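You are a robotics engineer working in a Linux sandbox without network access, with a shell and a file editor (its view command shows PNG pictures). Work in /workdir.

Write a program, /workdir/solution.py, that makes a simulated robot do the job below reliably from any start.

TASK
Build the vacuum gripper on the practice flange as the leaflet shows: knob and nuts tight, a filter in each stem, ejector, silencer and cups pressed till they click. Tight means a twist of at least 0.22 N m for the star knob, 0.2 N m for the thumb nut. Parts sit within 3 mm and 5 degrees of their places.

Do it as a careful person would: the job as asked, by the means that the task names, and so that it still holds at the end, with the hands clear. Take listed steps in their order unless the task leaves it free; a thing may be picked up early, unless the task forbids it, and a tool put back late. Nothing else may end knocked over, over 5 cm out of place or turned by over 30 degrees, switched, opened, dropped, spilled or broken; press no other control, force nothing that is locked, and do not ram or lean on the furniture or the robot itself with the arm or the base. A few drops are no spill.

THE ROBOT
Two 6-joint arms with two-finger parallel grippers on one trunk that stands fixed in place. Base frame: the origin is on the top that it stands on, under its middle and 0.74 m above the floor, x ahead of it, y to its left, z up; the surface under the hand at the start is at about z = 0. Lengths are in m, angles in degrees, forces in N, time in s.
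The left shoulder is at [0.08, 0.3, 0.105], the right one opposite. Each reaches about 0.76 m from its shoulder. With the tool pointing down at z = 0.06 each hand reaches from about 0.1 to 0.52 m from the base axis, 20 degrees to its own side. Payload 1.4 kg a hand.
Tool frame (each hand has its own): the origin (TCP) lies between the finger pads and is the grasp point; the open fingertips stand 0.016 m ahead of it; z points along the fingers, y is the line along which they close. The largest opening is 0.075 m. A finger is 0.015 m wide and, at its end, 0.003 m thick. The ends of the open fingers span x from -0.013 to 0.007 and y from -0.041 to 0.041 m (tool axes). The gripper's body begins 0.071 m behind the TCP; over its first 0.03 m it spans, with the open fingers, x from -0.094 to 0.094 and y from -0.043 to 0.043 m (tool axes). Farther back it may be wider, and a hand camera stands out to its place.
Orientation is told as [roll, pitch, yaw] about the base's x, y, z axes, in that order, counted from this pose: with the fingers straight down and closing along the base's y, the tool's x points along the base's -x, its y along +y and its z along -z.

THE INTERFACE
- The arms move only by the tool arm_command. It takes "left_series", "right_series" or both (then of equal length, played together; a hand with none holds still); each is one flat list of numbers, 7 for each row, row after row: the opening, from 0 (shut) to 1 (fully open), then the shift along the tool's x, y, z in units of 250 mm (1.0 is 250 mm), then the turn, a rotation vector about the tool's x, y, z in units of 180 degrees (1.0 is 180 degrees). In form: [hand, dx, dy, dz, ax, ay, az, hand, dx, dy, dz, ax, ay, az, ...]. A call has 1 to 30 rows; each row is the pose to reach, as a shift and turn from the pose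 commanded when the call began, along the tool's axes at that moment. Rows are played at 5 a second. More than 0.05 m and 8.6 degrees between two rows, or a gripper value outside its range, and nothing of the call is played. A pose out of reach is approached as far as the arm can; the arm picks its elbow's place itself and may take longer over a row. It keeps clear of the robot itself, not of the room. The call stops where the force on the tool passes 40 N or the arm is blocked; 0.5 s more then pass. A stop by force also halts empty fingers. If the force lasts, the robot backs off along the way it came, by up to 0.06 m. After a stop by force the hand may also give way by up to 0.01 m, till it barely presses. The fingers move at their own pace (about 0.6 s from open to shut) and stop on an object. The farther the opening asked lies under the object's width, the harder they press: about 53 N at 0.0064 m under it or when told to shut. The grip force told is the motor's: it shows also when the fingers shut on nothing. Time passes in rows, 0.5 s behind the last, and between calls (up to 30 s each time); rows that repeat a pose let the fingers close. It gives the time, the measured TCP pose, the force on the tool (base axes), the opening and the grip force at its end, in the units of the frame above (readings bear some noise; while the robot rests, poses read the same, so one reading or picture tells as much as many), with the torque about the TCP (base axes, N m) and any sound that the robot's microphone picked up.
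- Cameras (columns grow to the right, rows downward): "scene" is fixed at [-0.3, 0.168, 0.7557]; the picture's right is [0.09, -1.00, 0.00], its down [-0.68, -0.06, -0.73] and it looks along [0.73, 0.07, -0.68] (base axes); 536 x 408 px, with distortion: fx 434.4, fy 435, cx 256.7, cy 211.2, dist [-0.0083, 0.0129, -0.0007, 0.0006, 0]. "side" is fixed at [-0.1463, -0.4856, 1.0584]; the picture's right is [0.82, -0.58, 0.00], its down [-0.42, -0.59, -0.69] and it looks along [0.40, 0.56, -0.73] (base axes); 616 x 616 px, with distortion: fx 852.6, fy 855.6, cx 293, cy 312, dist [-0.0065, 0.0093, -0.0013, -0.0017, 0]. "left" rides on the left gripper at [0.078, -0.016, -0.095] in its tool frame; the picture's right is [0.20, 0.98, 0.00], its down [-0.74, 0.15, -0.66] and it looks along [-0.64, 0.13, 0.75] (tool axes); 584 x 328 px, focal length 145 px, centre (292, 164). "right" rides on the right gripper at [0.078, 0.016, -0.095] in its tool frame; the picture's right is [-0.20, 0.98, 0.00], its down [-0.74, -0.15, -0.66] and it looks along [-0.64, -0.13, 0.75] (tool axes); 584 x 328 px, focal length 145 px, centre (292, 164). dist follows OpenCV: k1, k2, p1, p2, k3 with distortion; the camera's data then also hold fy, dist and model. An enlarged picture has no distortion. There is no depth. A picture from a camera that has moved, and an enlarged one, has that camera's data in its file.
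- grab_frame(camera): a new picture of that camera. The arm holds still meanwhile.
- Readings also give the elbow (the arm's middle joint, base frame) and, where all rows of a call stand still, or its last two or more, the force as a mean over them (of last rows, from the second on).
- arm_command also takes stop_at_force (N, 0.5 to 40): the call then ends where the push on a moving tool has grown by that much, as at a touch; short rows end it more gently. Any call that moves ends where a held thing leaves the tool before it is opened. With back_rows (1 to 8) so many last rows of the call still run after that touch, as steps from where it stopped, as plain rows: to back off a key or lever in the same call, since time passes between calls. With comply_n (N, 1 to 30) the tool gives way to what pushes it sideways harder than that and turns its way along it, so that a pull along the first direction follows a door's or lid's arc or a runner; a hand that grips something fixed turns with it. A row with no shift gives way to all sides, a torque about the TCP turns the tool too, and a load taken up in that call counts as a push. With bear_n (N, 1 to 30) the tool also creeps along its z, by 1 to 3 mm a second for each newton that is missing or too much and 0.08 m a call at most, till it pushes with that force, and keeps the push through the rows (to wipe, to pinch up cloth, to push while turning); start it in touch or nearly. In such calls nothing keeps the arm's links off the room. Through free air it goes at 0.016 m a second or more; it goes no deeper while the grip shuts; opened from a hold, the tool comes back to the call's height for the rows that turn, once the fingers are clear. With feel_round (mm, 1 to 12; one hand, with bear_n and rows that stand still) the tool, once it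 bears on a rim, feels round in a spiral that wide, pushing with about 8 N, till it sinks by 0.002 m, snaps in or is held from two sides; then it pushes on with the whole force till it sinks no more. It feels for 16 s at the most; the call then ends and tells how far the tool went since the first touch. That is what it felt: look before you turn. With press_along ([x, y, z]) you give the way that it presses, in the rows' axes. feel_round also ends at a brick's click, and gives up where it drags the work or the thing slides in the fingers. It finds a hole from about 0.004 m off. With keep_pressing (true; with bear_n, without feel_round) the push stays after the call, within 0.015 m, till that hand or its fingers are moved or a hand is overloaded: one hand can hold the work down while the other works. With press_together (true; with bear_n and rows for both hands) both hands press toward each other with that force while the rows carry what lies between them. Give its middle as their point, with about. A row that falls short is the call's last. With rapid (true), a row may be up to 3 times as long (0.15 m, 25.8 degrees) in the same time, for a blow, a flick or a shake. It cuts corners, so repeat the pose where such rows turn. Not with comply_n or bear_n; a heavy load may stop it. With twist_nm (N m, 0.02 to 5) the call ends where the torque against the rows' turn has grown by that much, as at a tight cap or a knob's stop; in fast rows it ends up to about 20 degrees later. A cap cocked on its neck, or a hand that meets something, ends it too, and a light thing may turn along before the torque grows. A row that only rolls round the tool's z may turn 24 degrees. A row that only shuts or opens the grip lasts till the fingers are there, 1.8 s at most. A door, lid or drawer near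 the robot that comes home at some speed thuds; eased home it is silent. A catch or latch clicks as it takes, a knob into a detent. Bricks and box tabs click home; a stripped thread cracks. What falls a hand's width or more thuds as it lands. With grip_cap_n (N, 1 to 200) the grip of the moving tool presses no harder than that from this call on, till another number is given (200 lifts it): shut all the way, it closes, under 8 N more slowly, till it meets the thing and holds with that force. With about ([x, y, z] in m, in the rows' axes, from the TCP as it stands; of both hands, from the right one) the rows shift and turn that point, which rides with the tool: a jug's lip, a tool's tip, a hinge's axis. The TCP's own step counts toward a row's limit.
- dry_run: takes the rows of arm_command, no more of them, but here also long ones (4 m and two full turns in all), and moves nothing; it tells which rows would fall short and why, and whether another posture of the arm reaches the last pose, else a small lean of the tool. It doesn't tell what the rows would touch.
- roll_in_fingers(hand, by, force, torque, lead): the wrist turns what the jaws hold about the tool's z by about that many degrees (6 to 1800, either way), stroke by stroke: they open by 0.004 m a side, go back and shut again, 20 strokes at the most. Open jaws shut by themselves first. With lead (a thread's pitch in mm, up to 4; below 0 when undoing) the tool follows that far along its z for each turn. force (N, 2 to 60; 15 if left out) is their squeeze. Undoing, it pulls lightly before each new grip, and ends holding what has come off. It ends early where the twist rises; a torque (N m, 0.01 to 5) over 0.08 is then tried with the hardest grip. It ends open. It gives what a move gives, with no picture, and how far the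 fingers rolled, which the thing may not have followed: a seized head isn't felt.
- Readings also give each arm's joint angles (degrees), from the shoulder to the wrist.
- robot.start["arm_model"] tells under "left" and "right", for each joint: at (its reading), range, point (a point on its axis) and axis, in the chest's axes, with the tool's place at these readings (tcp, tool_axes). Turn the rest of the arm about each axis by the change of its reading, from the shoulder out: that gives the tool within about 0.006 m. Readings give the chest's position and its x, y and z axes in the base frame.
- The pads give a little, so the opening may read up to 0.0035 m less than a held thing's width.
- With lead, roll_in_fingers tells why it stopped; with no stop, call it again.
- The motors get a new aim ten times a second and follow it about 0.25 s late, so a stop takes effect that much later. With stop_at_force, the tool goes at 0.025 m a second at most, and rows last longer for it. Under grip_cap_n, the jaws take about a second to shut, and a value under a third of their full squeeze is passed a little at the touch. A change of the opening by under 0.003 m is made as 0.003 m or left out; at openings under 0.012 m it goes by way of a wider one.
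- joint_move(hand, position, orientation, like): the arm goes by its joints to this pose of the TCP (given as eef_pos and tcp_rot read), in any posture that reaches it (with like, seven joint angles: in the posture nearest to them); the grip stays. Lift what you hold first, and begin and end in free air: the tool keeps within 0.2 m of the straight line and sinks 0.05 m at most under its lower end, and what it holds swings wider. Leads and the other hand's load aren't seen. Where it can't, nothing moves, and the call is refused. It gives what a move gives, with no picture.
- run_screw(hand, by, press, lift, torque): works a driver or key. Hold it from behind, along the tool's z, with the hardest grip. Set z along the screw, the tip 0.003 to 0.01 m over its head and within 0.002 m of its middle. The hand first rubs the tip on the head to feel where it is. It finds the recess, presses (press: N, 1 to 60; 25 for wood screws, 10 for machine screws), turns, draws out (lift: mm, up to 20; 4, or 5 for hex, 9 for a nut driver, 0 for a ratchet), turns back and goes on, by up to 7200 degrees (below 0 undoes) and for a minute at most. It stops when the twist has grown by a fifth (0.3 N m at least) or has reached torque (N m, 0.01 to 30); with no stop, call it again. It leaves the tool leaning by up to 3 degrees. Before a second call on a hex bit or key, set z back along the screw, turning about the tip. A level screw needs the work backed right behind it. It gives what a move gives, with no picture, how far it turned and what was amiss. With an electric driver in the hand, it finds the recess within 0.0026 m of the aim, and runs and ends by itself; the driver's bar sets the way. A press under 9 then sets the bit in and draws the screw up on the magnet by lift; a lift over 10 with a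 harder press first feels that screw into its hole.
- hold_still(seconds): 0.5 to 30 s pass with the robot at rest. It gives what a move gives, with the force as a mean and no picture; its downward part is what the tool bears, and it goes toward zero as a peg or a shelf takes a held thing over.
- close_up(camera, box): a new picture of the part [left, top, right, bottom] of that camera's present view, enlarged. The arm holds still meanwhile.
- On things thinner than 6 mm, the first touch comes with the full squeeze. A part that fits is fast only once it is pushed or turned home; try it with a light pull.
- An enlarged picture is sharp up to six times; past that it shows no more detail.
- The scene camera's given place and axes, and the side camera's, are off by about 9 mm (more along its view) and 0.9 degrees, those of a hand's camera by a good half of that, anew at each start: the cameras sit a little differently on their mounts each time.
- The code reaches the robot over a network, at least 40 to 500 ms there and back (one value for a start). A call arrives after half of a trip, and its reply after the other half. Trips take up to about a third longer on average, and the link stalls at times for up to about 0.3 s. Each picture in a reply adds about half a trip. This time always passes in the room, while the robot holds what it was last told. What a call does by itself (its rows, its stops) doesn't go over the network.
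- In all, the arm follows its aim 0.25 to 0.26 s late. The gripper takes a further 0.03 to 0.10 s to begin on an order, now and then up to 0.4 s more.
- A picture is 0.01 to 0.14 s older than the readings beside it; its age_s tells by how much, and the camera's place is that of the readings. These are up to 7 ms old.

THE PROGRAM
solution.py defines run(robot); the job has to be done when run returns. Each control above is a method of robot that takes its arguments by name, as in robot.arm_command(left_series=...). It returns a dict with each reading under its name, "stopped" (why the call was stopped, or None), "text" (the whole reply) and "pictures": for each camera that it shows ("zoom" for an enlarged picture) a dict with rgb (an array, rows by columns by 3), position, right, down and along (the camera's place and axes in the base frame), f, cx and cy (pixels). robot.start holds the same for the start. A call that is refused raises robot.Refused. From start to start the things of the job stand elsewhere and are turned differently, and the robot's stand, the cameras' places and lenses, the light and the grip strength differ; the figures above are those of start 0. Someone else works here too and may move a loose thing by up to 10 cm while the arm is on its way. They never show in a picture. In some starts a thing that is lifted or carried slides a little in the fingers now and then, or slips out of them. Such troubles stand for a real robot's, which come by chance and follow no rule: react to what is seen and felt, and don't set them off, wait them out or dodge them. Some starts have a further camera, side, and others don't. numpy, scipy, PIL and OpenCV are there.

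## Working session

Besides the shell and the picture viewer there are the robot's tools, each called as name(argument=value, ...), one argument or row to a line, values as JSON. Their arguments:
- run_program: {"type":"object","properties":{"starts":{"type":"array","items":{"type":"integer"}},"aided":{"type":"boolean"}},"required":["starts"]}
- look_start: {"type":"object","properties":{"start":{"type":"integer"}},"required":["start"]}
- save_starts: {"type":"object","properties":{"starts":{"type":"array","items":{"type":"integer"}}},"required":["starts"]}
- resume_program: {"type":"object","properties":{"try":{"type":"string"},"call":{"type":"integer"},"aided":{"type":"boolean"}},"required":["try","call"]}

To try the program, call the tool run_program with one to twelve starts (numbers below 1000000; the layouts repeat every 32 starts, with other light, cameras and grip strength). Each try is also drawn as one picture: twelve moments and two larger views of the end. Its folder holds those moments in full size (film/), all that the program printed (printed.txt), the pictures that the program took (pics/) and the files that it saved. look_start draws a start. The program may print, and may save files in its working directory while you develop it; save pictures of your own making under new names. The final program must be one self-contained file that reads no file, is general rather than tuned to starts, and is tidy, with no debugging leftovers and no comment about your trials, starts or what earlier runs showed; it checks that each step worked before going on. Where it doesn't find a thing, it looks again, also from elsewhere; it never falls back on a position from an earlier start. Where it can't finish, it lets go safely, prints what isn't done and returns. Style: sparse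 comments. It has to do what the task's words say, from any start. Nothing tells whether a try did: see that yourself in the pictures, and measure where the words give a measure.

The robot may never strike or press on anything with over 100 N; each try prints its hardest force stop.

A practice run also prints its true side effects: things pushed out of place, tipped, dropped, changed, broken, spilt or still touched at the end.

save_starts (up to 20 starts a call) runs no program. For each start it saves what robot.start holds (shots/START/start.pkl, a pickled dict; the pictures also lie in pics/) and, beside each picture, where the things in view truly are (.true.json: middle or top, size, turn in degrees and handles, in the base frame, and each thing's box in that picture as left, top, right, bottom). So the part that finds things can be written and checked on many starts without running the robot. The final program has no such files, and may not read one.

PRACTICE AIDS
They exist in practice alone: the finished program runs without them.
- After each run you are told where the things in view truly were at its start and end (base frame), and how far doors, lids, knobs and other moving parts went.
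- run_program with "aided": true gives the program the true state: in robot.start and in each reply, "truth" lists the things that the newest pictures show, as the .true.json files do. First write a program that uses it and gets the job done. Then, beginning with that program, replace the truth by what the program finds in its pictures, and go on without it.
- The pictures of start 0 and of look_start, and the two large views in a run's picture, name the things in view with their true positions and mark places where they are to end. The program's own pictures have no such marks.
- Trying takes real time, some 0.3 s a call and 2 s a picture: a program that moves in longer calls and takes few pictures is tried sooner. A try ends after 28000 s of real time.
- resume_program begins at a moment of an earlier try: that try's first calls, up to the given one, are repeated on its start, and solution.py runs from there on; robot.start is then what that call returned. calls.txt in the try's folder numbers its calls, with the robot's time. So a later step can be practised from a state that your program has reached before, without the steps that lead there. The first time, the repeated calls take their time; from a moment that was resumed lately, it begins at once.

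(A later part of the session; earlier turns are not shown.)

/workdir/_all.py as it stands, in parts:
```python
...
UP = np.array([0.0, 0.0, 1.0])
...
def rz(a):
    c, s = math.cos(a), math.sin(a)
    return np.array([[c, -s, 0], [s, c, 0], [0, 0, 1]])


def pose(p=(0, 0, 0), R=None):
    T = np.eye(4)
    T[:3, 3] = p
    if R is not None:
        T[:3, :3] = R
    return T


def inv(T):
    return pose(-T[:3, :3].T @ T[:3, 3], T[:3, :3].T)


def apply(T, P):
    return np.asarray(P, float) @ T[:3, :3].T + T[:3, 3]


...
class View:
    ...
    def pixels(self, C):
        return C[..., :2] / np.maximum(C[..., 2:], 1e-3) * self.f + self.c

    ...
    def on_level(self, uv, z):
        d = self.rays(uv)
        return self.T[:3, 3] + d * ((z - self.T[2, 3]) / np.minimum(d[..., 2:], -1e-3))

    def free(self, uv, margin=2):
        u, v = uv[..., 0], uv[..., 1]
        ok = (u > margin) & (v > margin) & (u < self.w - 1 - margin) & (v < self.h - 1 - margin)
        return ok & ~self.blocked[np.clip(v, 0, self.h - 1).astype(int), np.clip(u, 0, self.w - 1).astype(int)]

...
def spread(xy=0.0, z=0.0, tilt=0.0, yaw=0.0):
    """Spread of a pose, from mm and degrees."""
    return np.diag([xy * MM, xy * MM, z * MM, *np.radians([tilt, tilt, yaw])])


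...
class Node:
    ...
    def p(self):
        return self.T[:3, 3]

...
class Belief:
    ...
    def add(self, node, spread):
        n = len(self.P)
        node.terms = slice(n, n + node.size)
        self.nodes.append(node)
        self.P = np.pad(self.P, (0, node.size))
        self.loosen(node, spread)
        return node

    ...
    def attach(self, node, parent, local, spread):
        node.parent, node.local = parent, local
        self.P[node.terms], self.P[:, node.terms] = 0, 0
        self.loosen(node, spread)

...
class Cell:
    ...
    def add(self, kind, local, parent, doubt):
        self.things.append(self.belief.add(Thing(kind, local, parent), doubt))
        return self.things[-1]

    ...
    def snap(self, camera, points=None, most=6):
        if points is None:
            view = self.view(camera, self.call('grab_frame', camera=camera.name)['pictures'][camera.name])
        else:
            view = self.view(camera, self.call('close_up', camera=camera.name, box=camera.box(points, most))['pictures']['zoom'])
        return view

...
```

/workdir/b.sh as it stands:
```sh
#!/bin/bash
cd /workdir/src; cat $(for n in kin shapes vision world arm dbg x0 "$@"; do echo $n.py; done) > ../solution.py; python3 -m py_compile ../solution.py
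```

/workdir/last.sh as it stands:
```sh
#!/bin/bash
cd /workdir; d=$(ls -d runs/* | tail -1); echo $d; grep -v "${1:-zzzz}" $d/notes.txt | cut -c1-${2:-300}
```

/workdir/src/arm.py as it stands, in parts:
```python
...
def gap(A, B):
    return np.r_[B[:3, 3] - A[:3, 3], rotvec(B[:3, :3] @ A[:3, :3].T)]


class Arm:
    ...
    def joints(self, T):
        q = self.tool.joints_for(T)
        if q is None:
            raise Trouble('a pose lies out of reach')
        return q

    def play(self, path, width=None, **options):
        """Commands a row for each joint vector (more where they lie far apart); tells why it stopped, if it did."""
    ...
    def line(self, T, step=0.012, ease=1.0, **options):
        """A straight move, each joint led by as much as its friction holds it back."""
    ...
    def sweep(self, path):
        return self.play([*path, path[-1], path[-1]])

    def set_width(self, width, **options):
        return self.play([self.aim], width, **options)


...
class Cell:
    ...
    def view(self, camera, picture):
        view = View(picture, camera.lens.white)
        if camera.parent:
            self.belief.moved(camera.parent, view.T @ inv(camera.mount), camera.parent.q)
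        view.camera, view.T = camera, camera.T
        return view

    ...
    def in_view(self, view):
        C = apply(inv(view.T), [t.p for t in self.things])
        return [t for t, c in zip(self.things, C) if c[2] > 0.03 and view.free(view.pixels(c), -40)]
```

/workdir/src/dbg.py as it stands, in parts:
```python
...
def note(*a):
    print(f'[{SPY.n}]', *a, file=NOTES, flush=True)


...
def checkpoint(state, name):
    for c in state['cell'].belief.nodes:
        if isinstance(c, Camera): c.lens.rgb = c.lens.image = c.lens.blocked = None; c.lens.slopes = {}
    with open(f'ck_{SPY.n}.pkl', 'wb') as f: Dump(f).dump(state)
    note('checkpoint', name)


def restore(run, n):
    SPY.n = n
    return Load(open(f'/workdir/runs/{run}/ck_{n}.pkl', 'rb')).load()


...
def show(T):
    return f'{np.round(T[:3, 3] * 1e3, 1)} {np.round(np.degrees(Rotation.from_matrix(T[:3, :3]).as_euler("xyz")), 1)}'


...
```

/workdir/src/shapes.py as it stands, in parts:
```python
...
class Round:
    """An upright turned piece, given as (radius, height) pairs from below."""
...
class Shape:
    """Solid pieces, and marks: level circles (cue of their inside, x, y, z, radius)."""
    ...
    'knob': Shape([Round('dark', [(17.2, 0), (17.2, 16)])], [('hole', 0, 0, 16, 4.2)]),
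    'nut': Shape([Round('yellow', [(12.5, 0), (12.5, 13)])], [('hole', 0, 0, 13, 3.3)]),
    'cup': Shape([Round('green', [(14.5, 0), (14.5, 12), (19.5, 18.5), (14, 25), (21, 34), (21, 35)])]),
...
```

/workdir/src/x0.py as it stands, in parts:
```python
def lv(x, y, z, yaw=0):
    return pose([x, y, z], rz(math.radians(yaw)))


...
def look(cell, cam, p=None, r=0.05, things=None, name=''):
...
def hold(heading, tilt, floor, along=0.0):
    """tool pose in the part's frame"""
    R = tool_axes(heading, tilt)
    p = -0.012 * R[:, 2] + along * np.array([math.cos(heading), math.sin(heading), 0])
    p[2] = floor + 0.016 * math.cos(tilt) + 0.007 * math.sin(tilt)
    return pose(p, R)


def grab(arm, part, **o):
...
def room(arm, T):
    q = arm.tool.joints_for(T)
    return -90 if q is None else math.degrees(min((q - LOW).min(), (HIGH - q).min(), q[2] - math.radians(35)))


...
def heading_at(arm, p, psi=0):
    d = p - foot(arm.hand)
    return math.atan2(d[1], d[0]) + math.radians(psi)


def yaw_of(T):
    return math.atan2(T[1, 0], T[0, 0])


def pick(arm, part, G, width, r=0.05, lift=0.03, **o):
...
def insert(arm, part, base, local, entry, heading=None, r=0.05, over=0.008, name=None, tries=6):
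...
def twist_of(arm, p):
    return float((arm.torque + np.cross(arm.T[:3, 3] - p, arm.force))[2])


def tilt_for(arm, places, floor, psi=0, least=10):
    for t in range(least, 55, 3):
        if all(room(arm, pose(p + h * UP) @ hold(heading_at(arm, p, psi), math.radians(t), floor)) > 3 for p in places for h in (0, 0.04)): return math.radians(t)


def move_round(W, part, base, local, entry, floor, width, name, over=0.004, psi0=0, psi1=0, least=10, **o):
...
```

View /workdir/start0/pics/000_side.png

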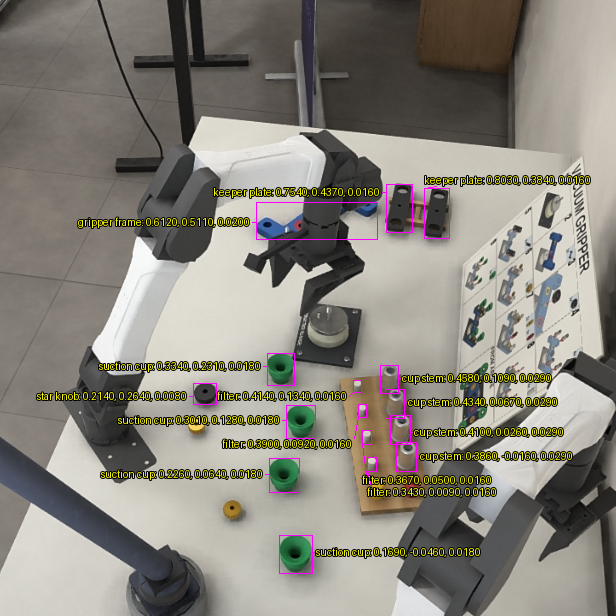

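```bash
cd /workdir && ls runs/ | tail -5; ls runs/029_start0; tail -12 runs/029_start0/notes.txt | cut -c1-250; cat src/e3.py src/e4.py; cat devlib.py cal.py mont.py
```

```text
025_start0
026_start0
027_start0
028_start0
029_start0
calls.txt
ck_280.pkl
ck_298.pkl
ck_311.pkl
ck_342.pkl
ck_356.pkl
ck_374.pkl
film
film.png
fits
log.pkl
notes.txt
pics
printed.txt
solution.py
texts.txt
[361] look  left [('frame', 0.89, 197), ('flange', 0.81, 131), ('keeper', 0.46, 108), ('keeper', 0.85, 203), ('knob', 0.67, 115)] x2 8.1
[364] try [-0.3 -1.1 41.1] [-0.1  0.   0.2] -> [ 0.1 -0.1 26.8] [-0.1 -0.  -0.2] [0.1 0.6 0.1]
[365] push 20 [-0.7  0.1 19. ] [0.1 0.1 0.1] [ 1.4  0.4 -0.7] [0.   0.   0.01]
[366] push 14 [ 0.2  0.2 14.9] [ 0. -0.  0.] [ 1.  -0.7  0.1] [ 0.04 -0.01 -0.03]
[367] push 8 [-0.8 -0.7  8.9] [ 0.2 -0.  -0.1] [ 0.7 -0.4  0.3] [0.   0.02 0.04]
[368] push 2 [ 0.8 -0.5  1.9] [ 0.1 -0.  -0.2] [-0.6  0.  -1.5] [-0.01  0.04  0.02]
[369] push -4 [ 0.4 -1.2 -1.1] [ 0.1 -0.  -0.1] [ 0.1 -0.1  3.7] [0.03 0.1  0.03]
[370] look  left [('frame', 0.9, 189), ('flange', 0.74, 187), ('keeper', 0.55, 91), ('keeper', 0.84, 107), ('knob', 0.59, 115)] x2 1.6
[370] [ 0.2 -0.3 -0.2] [ 0.1 -0.1 -0.1] [([0.513, 0.32, 0.066], -135.0, 0, [0.062, 0.07]), ([0.389, 0.199, 0.066], -135.0, 0, [0.062, 0.07])]
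[374] look  left [('frame', 0.93, 288), ('flange', 0.78, 212), ('keeper', 0.5, 113), ('keeper', 0.83, 173), ('knob', 0.63, 115)] x2 4.3
[374] released [ 0.1 -0.  -0.7] [ 0.  -0.1  0. ] [([0.513, 0.32, 0.066], -135.0, 0, [0.062, 0.07]), ([0.389, 0.199, 0.066], -135.0, 0, [0.062, 0.07])]
[374] checkpoint keeper on


def main(robot):
    cell = Cell(robot); L = cell.arms[0]
    rng = np.random.default_rng(0)
    for p, tilt, psi in (((0.43, 0.36, 0.11), 15, 0), ((0.53, 0.4, 0.11), 30, 0), ((0.45, 0.33, 0.11), 35, 50)):
        travel(L, at(L, p, tilt, psi)); L.settle(at(L, p, tilt, psi), 0, 2); note('bias', np.degrees(L.bias))
        for mode in ('plain', 'lead', 'shake', 'lead2'):
            E = []
            for k in range(5):
                T = at(L, np.array(p) + rng.uniform(-2, 2, 3) * MM, tilt, psi)
                L.settle(T, 0, 1); e0 = gap(T, L.T)[:3]
                G = raised(T, -0.008)
                if mode == 'shake':
                    L.play([L.joints(raised(T, -0.001 * i)) + 0.55 * (-1) ** i * SHAKE for i in range(1, 9)] + [L.joints(G) + a * SHAKE for a in (-0.35, 0.2, 0, 0)])
                else:
                    L.line(G, 0.002, {'plain': 0, 'lead': 1, 'lead2': 1.6}[mode])
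                E.append(np.r_[e0 * 1e3, gap(G, L.T)[:3] * 1e3, np.degrees(L.tool.q - L.joints(G))])
            E = np.array(E); note(mode, 'mean', E.mean(0), 'sd', E.std(0, ddof=1)[:6])


def main(robot):
    W = restore('009_start0', 70); cell = W['cell']; L = cell.arms[0]; cam = L.camera; fr = W['frame']
    rel = lambda: show(inv(W['flange'].T) @ fr.T)
    seat = lambda h, x=0, y=0: W['flange'].T @ pose([x * MM, y * MM, 0.040 + h]) @ inv(fr.local)
    L.line(seat(0.05)); note(rel(), L.force)
    for x, y in [(1.5, -1), (2.5, -1), (1.5, -2), (2.5, -2), (3.5, -1), (2.5, 0), (1.5, 0), (0.5, -1), (0.5, -2), (1.5, -3), (2.5, -3), (3.5, -2)]:
        for _ in range(2):
            L.settle(seat(0.037, x, y)); d = gap(L.T, seat(0.037, x, y))
            if np.linalg.norm(d[:2]) < 0.0008 and abs(d[2]) < 0.002: break
        a = rel(); s = L.tool.read
        L.play([raised(s, -0.002 * k) for k in (1, 2, 3, 4, 5, 6, 7, 8, 8, 8)])
        note(x, y, a, '->', rel(), L.force)
        s = L.tool.read
        L.play([raised(s, 0.004 * k) for k in (1, 2, 3, 4, 4, 4)])
import sys, pickle, json, glob, cv2, numpy as np
sys.path.insert(0,'/workdir/src')
from kin import *
from mont import mont
np.set_printoptions(precision=4,suppress=True,linewidth=200)
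def camT(p):
    R=np.array([p['right'],p['down'],p['along']],float).T
    u,s,v=np.linalg.svd(R)
    return pose(p['position'],u@v)
def proj(p,T,X):
    c=apply(inv(T),X); x=c[...,:2]/c[...,2:]
    if 'dist' in p:
        k1,k2,p1,p2,k3=p['dist']; r2=(x**2).sum(-1,keepdims=True); a,b=x[...,:1],x[...,1:]
        x=x*(1+k1*r2+k2*r2*r2)+np.concatenate([2*p1*a*b+p2*(r2+2*a*a),p1*(r2+2*b*b)+2*p2*a*b],-1)
    return x*[p['f'],p.get('fy',p['f'])]+[p['cx'],p['cy']]
def rect(p,T,O,half,res=0.0002,grid=0.01):
    xs=np.arange(-half[0],half[0],res); ys=np.arange(half[1],-half[1],-res)
    X,Y=np.meshgrid(xs,ys); P=apply(O,np.stack([X,Y,0*X],-1)); u=proj(p,T,P).astype(np.float32)
    im=cv2.remap(p['rgb'][:,:,::-1].copy(),u[...,0],u[...,1],cv2.INTER_CUBIC)
    if grid:
        for x in np.arange(-30,31)*grid:
            for y in np.arange(-30,31)*grid:
                cv2.circle(im,(int(round((x+half[0])/res)),int(round((half[1]-y)/res))),1 if x or y else 3,(0,255,255) if x and y else (0,0,255),-1)
    return im
def true_cam(start,cam):
    from scipy.optimize import least_squares
    st=pickle.load(open(f'/workdir/shots/{start}/start.pkl','rb')); p=st['pictures'][cam]; T0=camT(p)
    th=[t for t in json.load(open(f'/workdir/shots/{start}/pics/000_{cam}.true.json'))['things'] if 'box' in t]
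    def pts(t):
        a=np.linspace(0,2*np.pi,40); c=np.array(t['centre']); z0,z1=t['foot_top_z']
        prof={'filter':[(0.0055,0.015),(0.0055,z1)],'cup stem':[(0.014,0.014),(0.014,0.018),(0.010,z1)],'star knob':[(0.0175,0),(0.0175,z1)],'suction cup':[(0.0135,0),(0.0205,z1)]}.get(t['name'])
        if t['name']=='keeper plate':
            return apply(pose(c,rz(np.radians(t['yaw']))),[(i*0.016,j*0.067,k*0.004) for i in(-1,1) for j in(-1,1) for k in(-1,1)])
        if prof: return np.concatenate([np.stack([c[0]+r*np.cos(a),c[1]+r*np.sin(a),z+0*a],1) for r,z in prof])
    def res(x):
        T=T0@pose(x[:3],rot(x[3:])); r=[]
        for t in th:
            P=pts(t)
            if P is None: continue
            u=proj(p,T,P); r+=list(np.r_[u.min(0),u.max(0)]-np.array(t['box']))
        return np.r_[r,x[:3]/0.01,x[3:]/0.05]
    o=least_squares(res,np.zeros(6),loss='cauchy',f_scale=1.0)
    return T0@pose(o.x[:3],rot(o.x[3:])),o.x,np.median(np.abs(o.fun))
def load(*names):
    g={}
    exec(compile(''.join(open(f'/workdir/src/{n}.py').read() for n in names),'/workdir/_all.py','exec'),g)
    open('/workdir/_all.py','w').write(''.join(open(f'/workdir/src/{n}.py').read() for n in names))
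    return g
def draw(fit,scale=2,crop=None):
    v=fit.view; im=cv2.resize(v.rgb[:,:,::-1].copy(),None,fx=scale,fy=scale,interpolation=cv2.INTER_CUBIC)
    uv,normal,cues,J,whose=fit.samples(); found=getattr(fit,'found',np.zeros(len(uv),bool))
    for u,f in zip(uv,found):
        cv2.circle(im,tuple(int(x) for x in np.round(((u+0.5)*scale-0.5)*16)),12,(0,255,255) if f else (255,0,255),-1,cv2.LINE_AA,4)
    if crop and len(uv):
        c=((uv.min(0)+uv.max(0))/2*scale).astype(int); x0=max(0,min(c[0]-crop[0]//2,im.shape[1]-crop[0])); y0=max(0,min(c[1]-crop[1]//2,im.shape[0]-crop[1]))
        im=im[y0:y0+crop[1],x0:x0+crop[0]]
    return im
from devlib import *
import io
g=load('kin','shapes','vision','world','arm')
globals().update(g)
class Load(pickle.Unpickler):
    def persistent_load(self,p): return None if p[0]=='spy' else SHAPES[p[1]] if p[0]=='shape' else g[p[1]]
def ck(run,n): return Load(open(f'/workdir/runs/{run}/ck_{n}.pkl','rb')).load()
def log(run):
    out={}
    for n,name,a,r in pickle.load(open(f'/workdir/runs/{run}/log.pkl','rb')):
        out[n]=(name,a,r)
    return out
def pic(r):
    p=list(r['pictures'].values())[0]; return dict(p,rgb=cv2.imdecode(p['rgb'],1))
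import sys, cv2, numpy as np
def mont(files, out, cols=2, scale=1.0, label=True):
    ims=[cv2.imread(f) if isinstance(f,str) else f for f in files]
    ims=[cv2.resize(i,None,fx=scale,fy=scale,interpolation=cv2.INTER_CUBIC if scale>1 else cv2.INTER_AREA) for i in ims]
    h=max(i.shape[0] for i in ims); w=max(i.shape[1] for i in ims)
    rows=(len(ims)+cols-1)//cols
    M=np.zeros((rows*h,cols*w,3),np.uint8)
    for k,i in enumerate(ims):
        r,c=divmod(k,cols)
        M[r*h:r*h+i.shape[0],c*w:c*w+i.shape[1]]=i
        if label and isinstance(files[k],str):
            cv2.putText(M,files[k].replace('/pics/','/')[-26:],(c*w+3,r*h+12),cv2.FONT_HERSHEY_SIMPLEX,0.4,(0,0,255),1)
    cv2.imwrite(out,M)
if __name__=='__main__':
    mont(sys.argv[4:],sys.argv[1],int(sys.argv[2]),float(sys.argv[3]))
```

```bash
cd /workdir && cat > src/e2.py <<'EOF'


def main(robot):
    W = restore('029_start0', 374)
    cell = W['cell']; L = cell.arms[0]; side = cell.fixed[0]; fr = W['frame']
    v = cell.snap(side); p = v.on_level(np.array([232., 510.]), 0.008); note(p)
    n2 = W['nut2'] = cell.add('nut', lv(p[0], p[1], 0), None, spread(3, 0, 0, 0))
    look(cell, side, n2.p, 0.05, [n2])
    local = pose([-0.087, 0, 0.028])
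    dest = (fr.T @ local)[:3, 3]
    t = tilt_for(L, [n2.p, dest], 0.0025, 0, 16); note('tilt', math.degrees(t), dest)
    pick(L, n2, hold(heading_at(L, n2.p, 0) - yaw_of(n2.T), t, 0.0025), 0.045, 0.03)
    checkpoint(W, 'held')
    G = insert(L, n2, fr, local, 0.012, heading_at(L, dest, 40), 0.035, 0.0, None, 2)
    checkpoint(W, 'on')
EOF
./b.sh e2
```

```text
(no output)
```

resume_program(
  try="029_start0",
  call=374,
  aided=true,
)

```text
start 0: the program ran to its end; ended at 801 s after 32 calls; force stops 0; side effects: vg nut1 is still touched; picture: runs/030_start0/film.png
truly, at the start (base frame, m): gripper frame middle [0.612, 0.511, 0.02], turned -167.0 degrees; cup stem middle [0.458, 0.109, 0.029], turned -120.0 degrees; filter middle [0.414, 0.134, 0.016], turned -120.0 degrees; cup stem middle [0.434, 0.067, 0.029], turned -120.0 degrees; filter middle [0.39, 0.092, 0.016], turned -120.0 degrees; cup stem middle [0.41, 0.026, 0.029], turned -120.0 degrees; filter middle [0.367, 0.05, 0.016], turned -120.0 degrees; cup stem middle [0.386, -0.016, 0.029], turned -120.0 degrees; filter middle [0.343, 0.009, 0.016], turned -120.0 degrees; keeper plate middle [0.754, 0.437, 0.016], turned -47.0 degrees; keeper plate middle [0.803, 0.384, 0.016], turned -47.0 degrees; star knob middle [0.214, 0.264, 0.008], turned -124.0 degrees; suction cup middle [0.334, 0.231, 0.018], turned -146.0 degrees; suction cup middle [0.301, 0.128, 0.018], turned -155.0 degrees; suction cup middle [0.226, 0.064, 0.018], turned -155.0 degrees; suction cup middle [0.169, -0.046, 0.018], turned -143.0 degrees
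truly, at the end (base frame, m): gripper frame middle [0.451, 0.26, 0.062], turned -135.0 degrees; cup stem middle [0.478, 0.356, 0.073], turned -86.0 degrees; filter middle [0.414, 0.134, 0.016], turned -120.0 degrees; cup stem middle [0.549, 0.286, 0.073], turned -90.0 degrees; filter middle [0.39, 0.092, 0.016], turned -120.0 degrees; cup stem middle [0.425, 0.163, 0.073], turned -102.0 degrees; filter middle [0.367, 0.05, 0.016], turned -120.0 degrees; cup stem middle [0.355, 0.234, 0.073], turned -88.0 degrees; filter middle [0.343, 0.009, 0.016], turned -120.0 degrees; keeper plate middle [0.513, 0.32, 0.066], turned -135.0 degrees; keeper plate middle [0.389, 0.199, 0.066], turned -135.0 degrees; star knob middle [0.451, 0.26, 0.066], turned -148.0 degrees; suction cup middle [0.334, 0.231, 0.018], turned -146.0 degrees; suction cup middle [0.301, 0.128, 0.018], turned -155.0 degrees; suction cup middle [0.226, 0.064, 0.018], turned -155.0 degrees; suction cup middle [0.169, -0.046, 0.018], turned -143.0 degrees
calls 406 real 42
```

```bash
cd /workdir && ./last.sh zzz 200; rm -f v/*.png; python3 mont.py v/a.png 2 0.8 $(ls runs/030_start0/fits/* | sed -n '1p;3p;4p;6p;8p;9p')
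```

```text
runs/030_start0
[375] [0.14 0.06 0.01]
[376] look  side [('nut', 0.6, 91)] x2 1.0
[376] tilt 16.0 [0.51 0.32 0.07]
[378] look  left [('cup', 0.82, 65), ('cup', 0.0, 0), ('nut', 0.63, 92)] x2 23.9
[380] look  left [('nut', 0.52, 93)] x2 9.2
[384] look  left [('nut', 0.53, 93)] x2 9.4
[384] gap [ 1.62 -3.3  -0.84] [ 0.7  0.  -1.5]
[385] grabbed nut width 0.0248 force 53.3 [-2.4  0.  22.2] [180.  -15.9 180. ]
[386] look  left [('nut', 0.63, 73)] x2 3.5
[387] lifted [-0.4 -0.9  0. ] 0.0248
[389] look  left [('cup', 0.8, 30), ('nut', 0.62, 71)] x2 4.0
[389] [-1.7  0.5 22.9] [ 179.9  -15.7 -180. ]
[389] checkpoint held
[391] look  left [('keeper', 0.51, 167), ('stem', 0.56, 100), ('stem', 0.91, 100), ('nut', 0.69, 72)] x2 3.0
[394] look  left [('keeper', 0.62, 56), ('stem', 0.71, 45), ('stem', 1.0, 20), ('nut', 0.65, 71)] x2 4.6
[397] try [ 0.5  0.3 17. ] [  0.3   0.1 177.5] -> [-1.3  0.4 12. ] [ -0.5  -0.8 177.6] [0.2 0.1 5.9]
[400] look  left [('keeper', 0.56, 64), ('stem', 0.65, 55), ('stem', 0.82, 22), ('nut', 0.64, 73)] x2 2.1
[403] try [-0.3  1.  14.5] [  0.2  -0.  177.8] -> [-2.1  0.5 11.5] [ -0.3  -0.6 177.9] [ 0.2 -0.9  3.4]
[405] push -4 [-0.4 -0.6 11. ] [ -0.7  -1.2 177.6] [ 0.3 -0.4  4.4] [0.   0.03 0.  ]
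[406] look  left [('keeper', 0.5, 68), ('stem', 0.69, 51), ('stem', 0.95, 22), ('nut', 0.64, 72)] x2 3.9
[406] [-0.  -0.5 12.3] [ -0.7  -1.1 177.6] None
[406] checkpoint on
```

View /workdir/v/a.png

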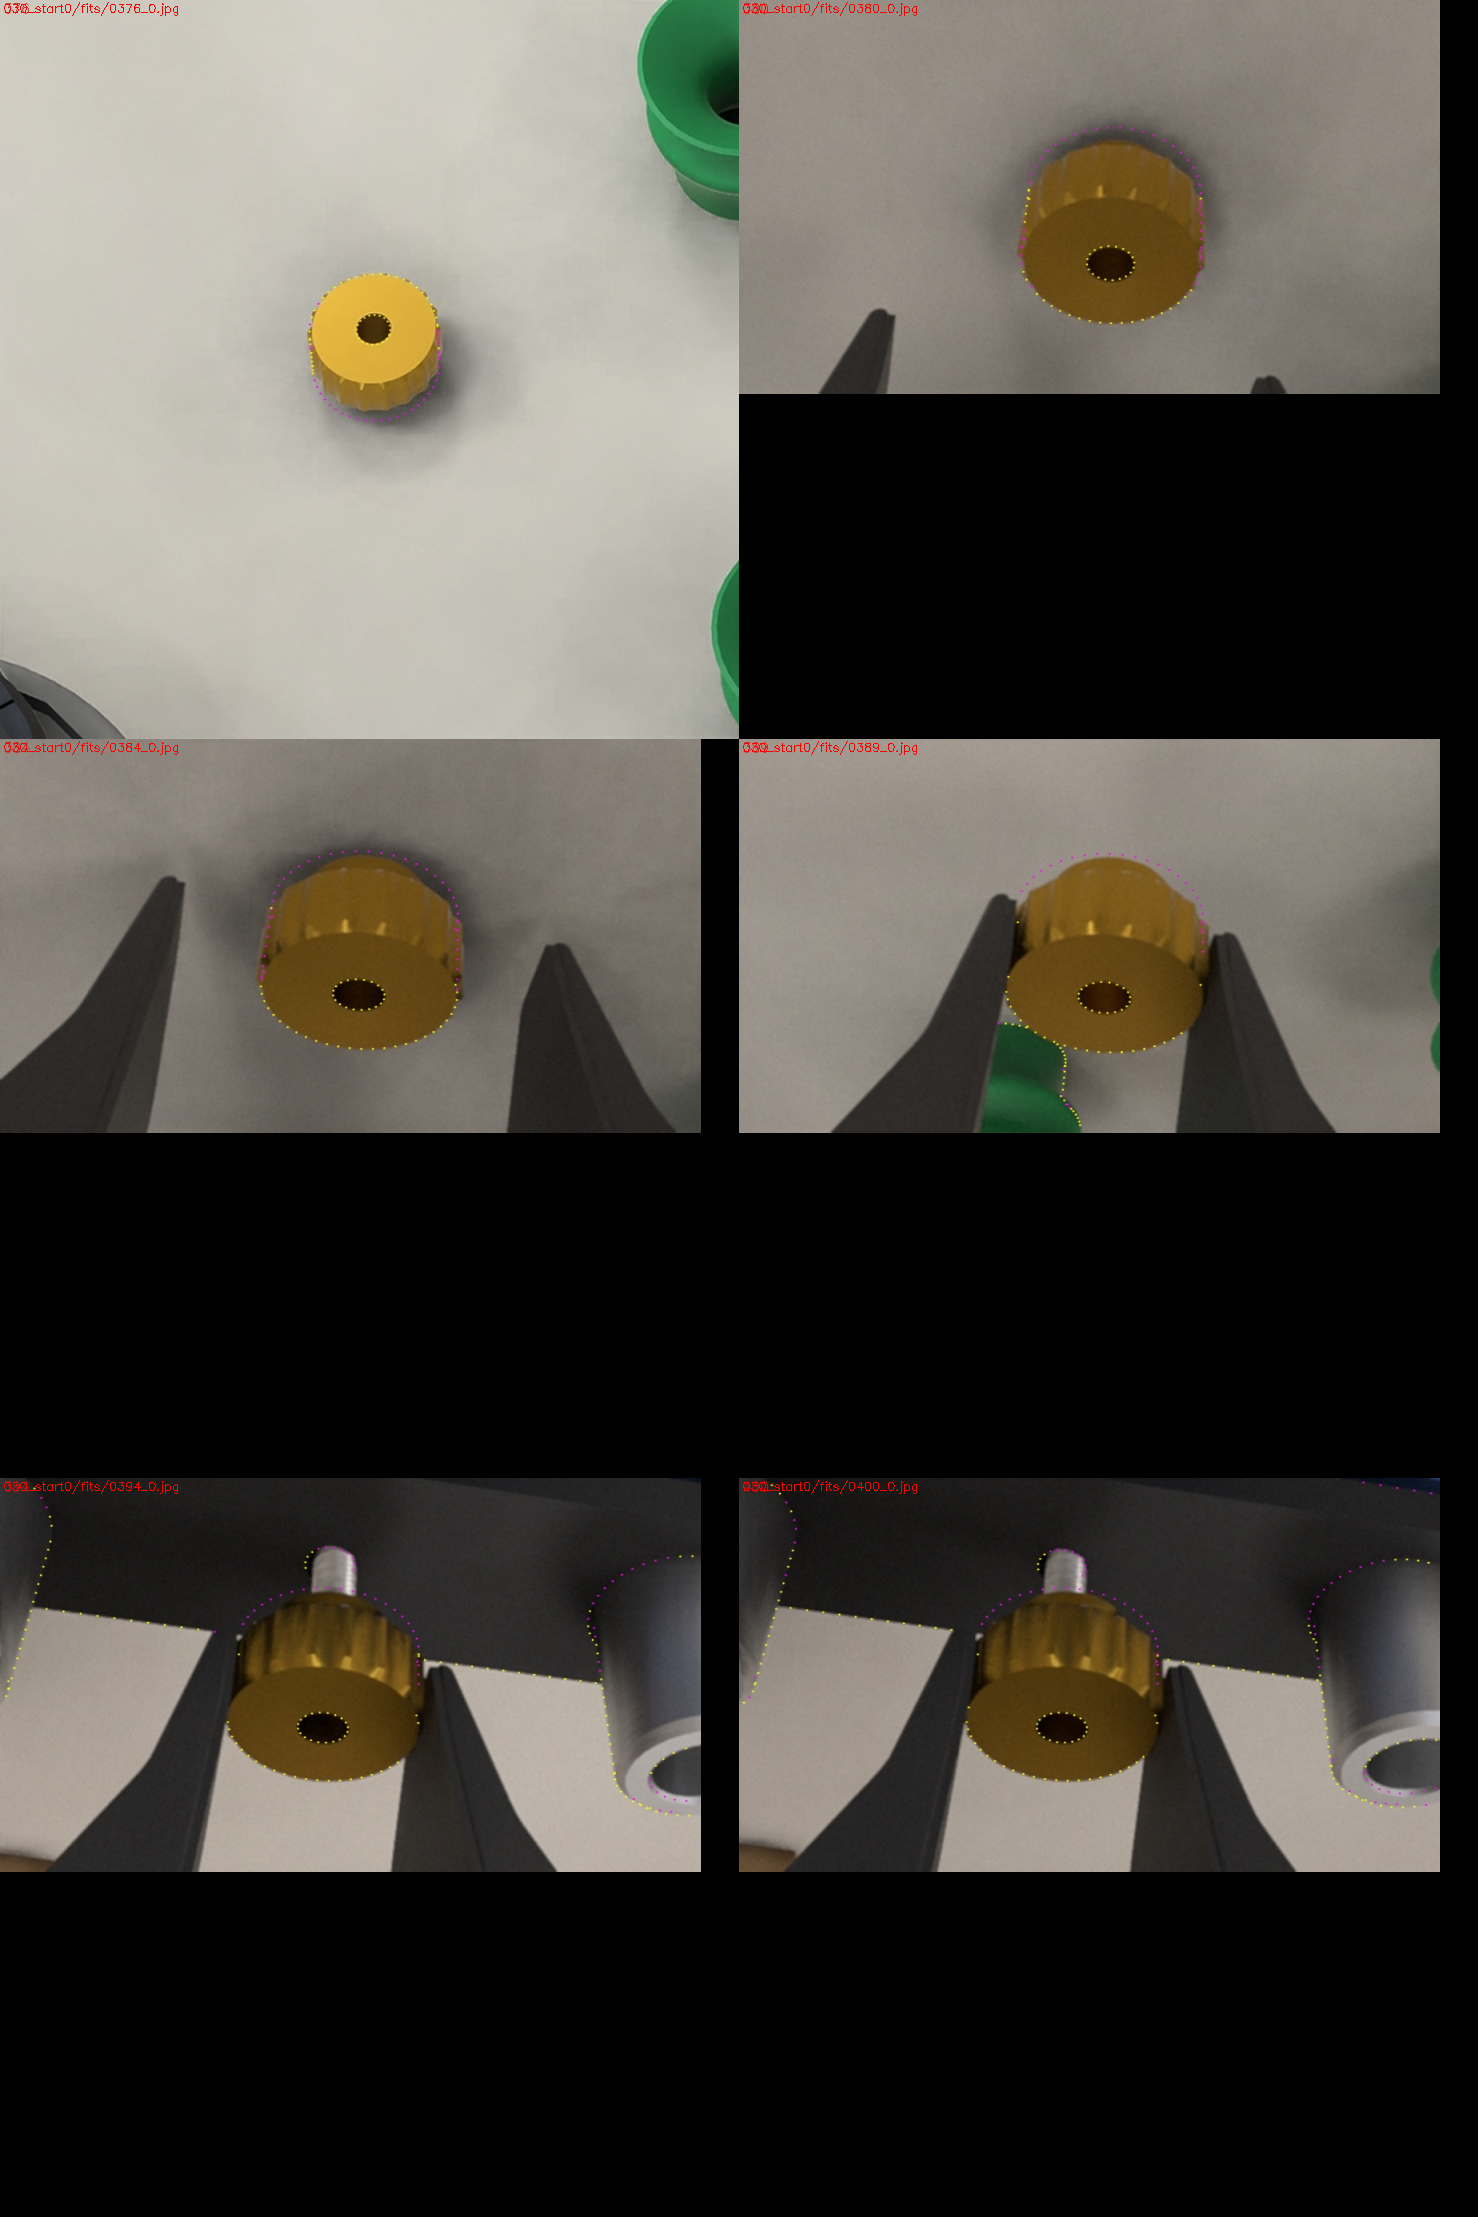

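```bash
cd /workdir && python3 - <<'EOF'
import re
s=open('src/shapes.py').read()
s=s.replace("""'nut': Shape([Round('yellow', [(12.5, 0), (12.5, 13)])]""","""'nut': Shape([Round('yellow', [(7.5, 0), (7.5, 3.5)]), Round('yellow', [(12.7, 3.5), (12.7, 13)])]""")
open('src/shapes.py','w').write(s)
s=open('src/arm.py').read()
s=s.replace("""        C = apply(inv(view.T), [t.p for t in self.things])
        return [t for t, c in zip(self.things, C) if c[2] > 0.03 and view.free(view.pixels(c), -40)]""",
"""        def shows(thing):
            C = apply(inv(view.T) @ thing.T, [s.centre for s in thing.shape.solids])
            return ((C[:, 2] > 0.03) & view.free(view.pixels(C), -40)).any()
        return [t for t in self.things if shows(t)]""")
open('src/arm.py','w').write(s)
EOF
cat > src/e2.py <<'EOF'


def turn_pose(arm, S, L, heading, z):
    y = L[1, :3]
    return pose(S[:3, 3] + z * UP, rz(heading + math.pi / 2 - math.atan2(y[1], y[0]))) @ inv(L)


def main(robot):
    W = restore('030_start0', 406)
    cell = W['cell']; L = cell.arms[0]; side = cell.fixed[0]; fr = W['frame']; n2 = W['nut2']
    local = pose([-0.087, 0, 0.028])
    rel = lambda: inv(fr.T @ local) @ n2.T
    look(cell, L.camera, n2.p, 0.05); note(show(rel()))
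    h0 = heading_at(L, n2.p)
    P = lambda psi, z: turn_pose(L, fr.T @ local, n2.local, h0 + math.radians(psi), z)
    note([(psi, round(room(L, P(psi, 0.005)))) for psi in range(-110, 111, 10)])
    z = rel()[2, 3]; psi = 40
    for k in range(3):
        while psi > -80:
            path = [L.joints(P(a, z - 0.004)) for a in (psi - 7.5, psi - 15, psi - 22.5, psi - 30, psi - 30)]
            psi -= 30
            st = L.play(path); z = rel()[2, 3]
            note(psi, st, show(rel()), L.force, 'twist %.2f' % twist_of(L, n2.p), L.width)
        look(cell, L.camera, n2.p, 0.05); note(show(rel()))
        if k == 0: checkpoint(W, 'stroke')
        z = rel()[2, 3]
        L.line(P(psi, z)); L.set_width(0.034)
        Lc = n2.local; cell.belief.attach(n2, fr, inv(fr.T) @ n2.T, spread(0.5, 1, 1, 0))
        P = lambda psi, z: turn_pose(L, fr.T @ local, Lc, h0 + math.radians(psi), z)
        L.sweep([L.joints(P(a, z)) for a in np.linspace(psi, 70, 21)]); psi = 70
        L.line(P(psi, z)); look(cell, L.camera, n2.p, 0.05); note('free', show(rel()), gap(L.T, P(psi, z))[:3] * 1e3)
        grab(L, n2)
        P = lambda psi, z: turn_pose(L, fr.T @ local, n2.local, h0 + math.radians(psi), z)
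    checkpoint(W, 'strokes')
EOF
./b.sh e2
```

```text
(no output)
```

resume_program(
  try="030_start0",
  call=406,
  aided=false,
)

```text
start 0: the program ran to its end; ended at 856 s after 36 calls; force stops 0; side effects: none; picture: runs/031_start0/film.png
truly, at the start (base frame, m): gripper frame middle [0.612, 0.511, 0.02], turned -167.0 degrees; cup stem middle [0.458, 0.109, 0.029], turned -120.0 degrees; filter middle [0.414, 0.134, 0.016], turned -120.0 degrees; cup stem middle [0.434, 0.067, 0.029], turned -120.0 degrees; filter middle [0.39, 0.092, 0.016], turned -120.0 degrees; cup stem middle [0.41, 0.026, 0.029], turned -120.0 degrees; filter middle [0.367, 0.05, 0.016], turned -120.0 degrees; cup stem middle [0.386, -0.016, 0.029], turned -120.0 degrees; filter middle [0.343, 0.009, 0.016], turned -120.0 degrees; keeper plate middle [0.754, 0.437, 0.016], turned -47.0 degrees; keeper plate middle [0.803, 0.384, 0.016], turned -47.0 degrees; star knob middle [0.214, 0.264, 0.008], turned -124.0 degrees; suction cup middle [0.334, 0.231, 0.018], turned -146.0 degrees; suction cup middle [0.301, 0.128, 0.018], turned -155.0 degrees; suction cup middle [0.226, 0.064, 0.018], turned -155.0 degrees; suction cup middle [0.169, -0.046, 0.018], turned -143.0 degrees
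truly, at the end (base frame, m): gripper frame middle [0.451, 0.26, 0.062], turned -135.0 degrees; cup stem middle [0.478, 0.356, 0.073], turned -86.0 degrees; filter middle [0.414, 0.134, 0.016], turned -120.0 degrees; cup stem middle [0.549, 0.286, 0.073], turned -90.0 degrees; filter middle [0.39, 0.092, 0.016], turned -120.0 degrees; cup stem middle [0.425, 0.163, 0.073], turned -102.0 degrees; filter middle [0.367, 0.05, 0.016], turned -120.0 degrees; cup stem middle [0.355, 0.234, 0.073], turned -88.0 degrees; filter middle [0.343, 0.009, 0.016], turned -120.0 degrees; keeper plate middle [0.513, 0.32, 0.066], turned -135.0 degrees; keeper plate middle [0.389, 0.199, 0.066], turned -135.0 degrees; star knob middle [0.451, 0.26, 0.066], turned -147.0 degrees; suction cup middle [0.334, 0.231, 0.018], turned -146.0 degrees; suction cup middle [0.301, 0.128, 0.018], turned -155.0 degrees; suction cup middle [0.226, 0.064, 0.018], turned -155.0 degrees; suction cup middle [0.169, -0.046, 0.018], turned -143.0 degrees
calls 442 real 52
```

```bash
cd /workdir && ./last.sh zzz 260; d=$(ls -d runs/* | tail -1); cat $d/texts.txt | cut -c1-250 | head -12; rm -f v/*.png; python3 mont.py v/a.png 2 0.7 $(ls $d/fits/* | head -6)
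```

```text
runs/031_start0
[407] look  left [('frame', 0.73, 26), ('keeper', 0.5, 143), ('stem', 0.81, 95), ('stem', 0.79, 97), ('nut', 0.75, 64)] x2 9.5
[407] [ 0.1 -0.7 12.3] [ -0.8  -1.  177.6]
[407] [(-110, -1), (-100, 3), (-90, 8), (-80, 12), (-70, 16), (-60, 19), (-50, 22), (-40, 25), (-30, 27), (-20, 29), (-10, 30), (0, 30), (10, 30), (20, 28), (30, 27), (40, 25), (50, 22), (60, 19), (70, 15), (80, 11), (90, 7), (100, 3), (110, -1)]
[408] 10 None [-0.2 -0.2 12.6] [  0.5  -0.2 147.9] [ 0.5 -0.8  1.4] twist -0.00 0.0248
[409] -20 None [ 0.5 -0.1 12.4] [  0.4  -0.1 117.8] [-1.8 -0.1 -0.2] twist 0.01 0.0248
[410] -50 None [ 0.6 -1.6 12.1] [ 0.3  0.2 87.8] [-2.  -0.1 -0.7] twist 0.03 0.0248
[411] -80 None [ 0.4 -0.  11.6] [ 0.2  0.4 57.5] [-2.9 -1.6 -1.3] twist 0.06 0.0248
[412] look  left [('frame', 0.94, 161), ('flange', 0.72, 50), ('keeper', 0.38, 73), ('knob', 0.6, 117), ('stem', 0.7, 71)] x2 6.0
[412] [ 0.6  1.6 12.1] [ 0.4 -0.1 57.6]
[412] checkpoint stroke
[417] look  left [('frame', 0.58, 66), ('keeper', 0.46, 112), ('stem', 0.75, 40), ('stem', 0.84, 99), ('nut', 0.0, 87)] x2 3.5
[417] free [-0.1 -2.  13.4] [-0.4  0.4 57.8] [ 0.05 -0.59 -0.11]
[418] grabbed nut width 0.0 force 40.9 [-2.2  0.  21.4] [180. -16. 180.]
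[419] 40 None [ 0.1 -0.2  8.6] [  0.4  -0.2 177.6] [ 1.  -0.1  0.6] twist 0.01 0.0
[420] 10 None [-0.2  0.3  5.1] [  0.4   0.2 147.8] [ 1.3 -0.1  0.9] twist -0.01 0.0
[421] -20 None [0.1 0.3 5.1] [  0.6  -0.2 118. ] [-0.9 -0.5  0.4] twist 0.01 0.0
[422] -50 None [-0.4  0.1  5.1] [ 0.3  0.3 87.9] [-0.9  0.3  0.4] twist -0.03 0.0
[423] -80 None [ 0.4 -0.9  5.1] [ 0.3  0.5 57.8] [-2.1 -1.1 -0.8] twist 0.01 0.0
[424] look  left [('frame', 0.86, 145), ('flange', 0.75, 48), ('keeper', 0.47, 73), ('knob', 0.56, 113), ('stem', 0.73, 82)] x2 4.1
[424] [1.3 1.2 5.5] [ 0.6  0.1 57.9]
[429] look  left [('frame', 0.61, 67), ('keeper', 0.45, 120), ('stem', 0.77, 35), ('stem', 0.79, 100), ('nut', 0.0, 87)] x2 3.3
[429] free [-0.8  0.2  8.1] [-0.2  0.4 57.5] [-0.62  0.42 -3.64]
[430] grabbed nut width 0.0 force 40.1 [-2.7  0.  21.9] [180.  -15.7 180. ]
[431] 40 None [-0.6  0.1  4. ] [  0.1  -0.3 177.5] [ 0.5 -0.1  0.8] twist 0.01 0.0
[432] 10 None [0.5 0.4 4. ] [ -0.1  -0.2 147.8] [ 1.  -0.7  2.3] twist 0.01 0.0
[433] -20 None [0.4 0.4 4. ] [  0.3  -0.3 118.1] [-2.2 -0.5 -1. ] twist 0.05 0.0
[434] -50 None [ 0.6 -0.1  4.5] [ 0.5  0.3 87.9] [-1.1 -0.2 -0.4] twist 0.01 0.0
[435] -80 None [-0.4 -0.8  4.8] [ 0.2  0.4 57.8] [-0.4  0.5 -0.3] twist -0.04 0.0
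[436] look  left [('frame', 0.86, 147), ('flange', 0.63, 52), ('keeper', 0.47, 74), ('knob', 0.57, 116), ('stem', 0.7, 83)] x2 3.4
[436] [0.9 1.2 5.1] [ 0.2 -0.  57.8]
[441] look  left [('frame', 0.61, 69), ('keeper', 0.47, 126), ('stem', 0.82, 33), ('stem', 0.86, 100), ('nut', 0.0, 87)] x2 2.5
[441] free [ 0.4 -0.1  8.5] [-0.   0.2 57.7] [-0.46 -0.39 -2.87]
[442] grabbed nut width 0.0 force 40.8 [-2.  0. 20.] [180.  -15.6 180. ]
[442] checkpoint strokes
407 None close_up {'camera': 'left', 'box': [221, 108, 374, 195]} None 3.77 times; it has an f, cx and cy of its own
408 802.7 arm_command {} None left joints allow a turn about the tool's z of: [130.0, -110.0]
409 804.3 arm_command {} None left joints allow a turn about the tool's z of: [100.0, -140.0]
410 806.0 arm_command {} None left joints allow a turn about the tool's z of: [60.0, -170.0]
411 807.8 arm_command {} None left joints allow a turn about the tool's z of: [30.0, -50.0]
412 None close_up {'camera': 'left', 'box': [206, 104, 367, 194]} None 3.63 times; it has an f, cx and cy of its own
413 809.4 arm_command {} None left joints allow a turn about the tool's z of: [30.0, -40.0]
414 810.5 arm_command {} None left joints allow a turn about the tool's z of: [30.0, -40.0]
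415 815.7 arm_command {} None left joints allow a turn about the tool's z of: [190.0, -40.0]
416 817.0 arm_command {} None left joints allow a turn about the tool's z of: [190.0, -40.0]
417 None close_up {'camera': 'left', 'box': [210, 99, 382, 196]} None 3.38 times; it has an f, cx and cy of its own
418 818.3 arm_command {} None left joints allow a turn about the tool's z of: [190.0, -40.0]
```

View /workdir/v/a.png

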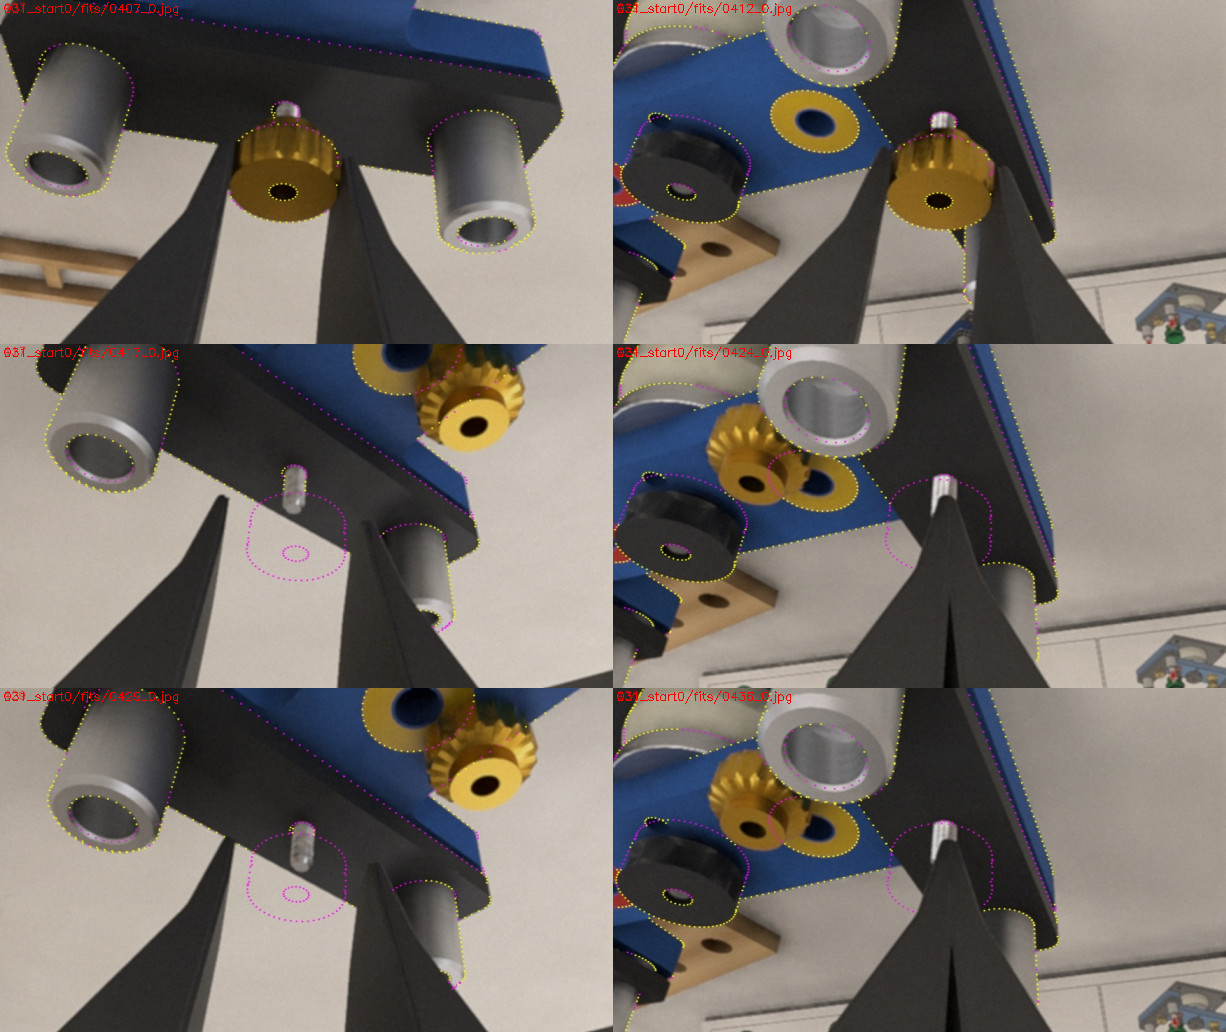

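```bash
cd /workdir && cat > src/e2.py <<'EOF'


def survey(cell, part, r):
    for c in cell.fixed: look(cell, c, part.p + 0.012 * UP, 0.02, [part])


def main(robot):
    W = restore('029_start0', 374)
    cell = W['cell']; L = cell.arms[0]; side = cell.fixed[0]; fr = W['frame']
    for n in ('sil', 'ej', 'filter0', 'cup1', 'knob', 'stem0', 'stem3'): survey(cell, W[n], 0.03)
    move_round(W, W['sil'], fr, pose([-0.045, 0, 0.016]), 0.010, 0.012, 0.04, None, 0.024)
    move_round(W, W['ej'], fr, pose([0.045, 0, 0.016]), 0.010, 0.012, 0.04, None, 0.024)
EOF
./b.sh e2
```

```text
(no output)
```

resume_program(
  try="029_start0",
  call=374,
  aided=false,
)

```text
start 0: the program ran to its end; ended at 840 s after 74 calls; force stops 0; side effects: none; picture: runs/032_start0/film.png
truly, at the start (base frame, m): gripper frame middle [0.612, 0.511, 0.02], turned -167.0 degrees; cup stem middle [0.458, 0.109, 0.029], turned -120.0 degrees; filter middle [0.414, 0.134, 0.016], turned -120.0 degrees; cup stem middle [0.434, 0.067, 0.029], turned -120.0 degrees; filter middle [0.39, 0.092, 0.016], turned -120.0 degrees; cup stem middle [0.41, 0.026, 0.029], turned -120.0 degrees; filter middle [0.367, 0.05, 0.016], turned -120.0 degrees; cup stem middle [0.386, -0.016, 0.029], turned -120.0 degrees; filter middle [0.343, 0.009, 0.016], turned -120.0 degrees; keeper plate middle [0.754, 0.437, 0.016], turned -47.0 degrees; keeper plate middle [0.803, 0.384, 0.016], turned -47.0 degrees; star knob middle [0.214, 0.264, 0.008], turned -124.0 degrees; suction cup middle [0.334, 0.231, 0.018], turned -146.0 degrees; suction cup middle [0.301, 0.128, 0.018], turned -155.0 degrees; suction cup middle [0.226, 0.064, 0.018], turned -155.0 degrees; suction cup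 middle [0.169, -0.046, 0.018], turned -143.0 degrees
truly, at the end (base frame, m): gripper frame middle [0.451, 0.26, 0.062], turned -135.0 degrees; cup stem middle [0.478, 0.356, 0.073], turned -86.0 degrees; filter middle [0.414, 0.134, 0.016], turned -120.0 degrees; cup stem middle [0.549, 0.286, 0.073], turned -90.0 degrees; filter middle [0.39, 0.092, 0.016], turned -120.0 degrees; cup stem middle [0.425, 0.163, 0.073], turned -102.0 degrees; filter middle [0.367, 0.051, 0.016], turned -120.0 degrees; cup stem middle [0.355, 0.234, 0.073], turned -88.0 degrees; filter middle [0.343, 0.009, 0.016], turned -120.0 degrees; keeper plate middle [0.513, 0.32, 0.066], turned -135.0 degrees; keeper plate middle [0.389, 0.199, 0.066], turned -135.0 degrees; star knob middle [0.451, 0.26, 0.066], turned -148.0 degrees; suction cup middle [0.334, 0.231, 0.018], turned -146.0 degrees; suction cup middle [0.301, 0.128, 0.018], turned -155.0 degrees; suction cup middle [0.226, 0.064, 0.018], turned -155.0 degrees; suction cup middle [0.169, -0.046, 0.018], turned -143.0 degrees
calls 448 real 94
```

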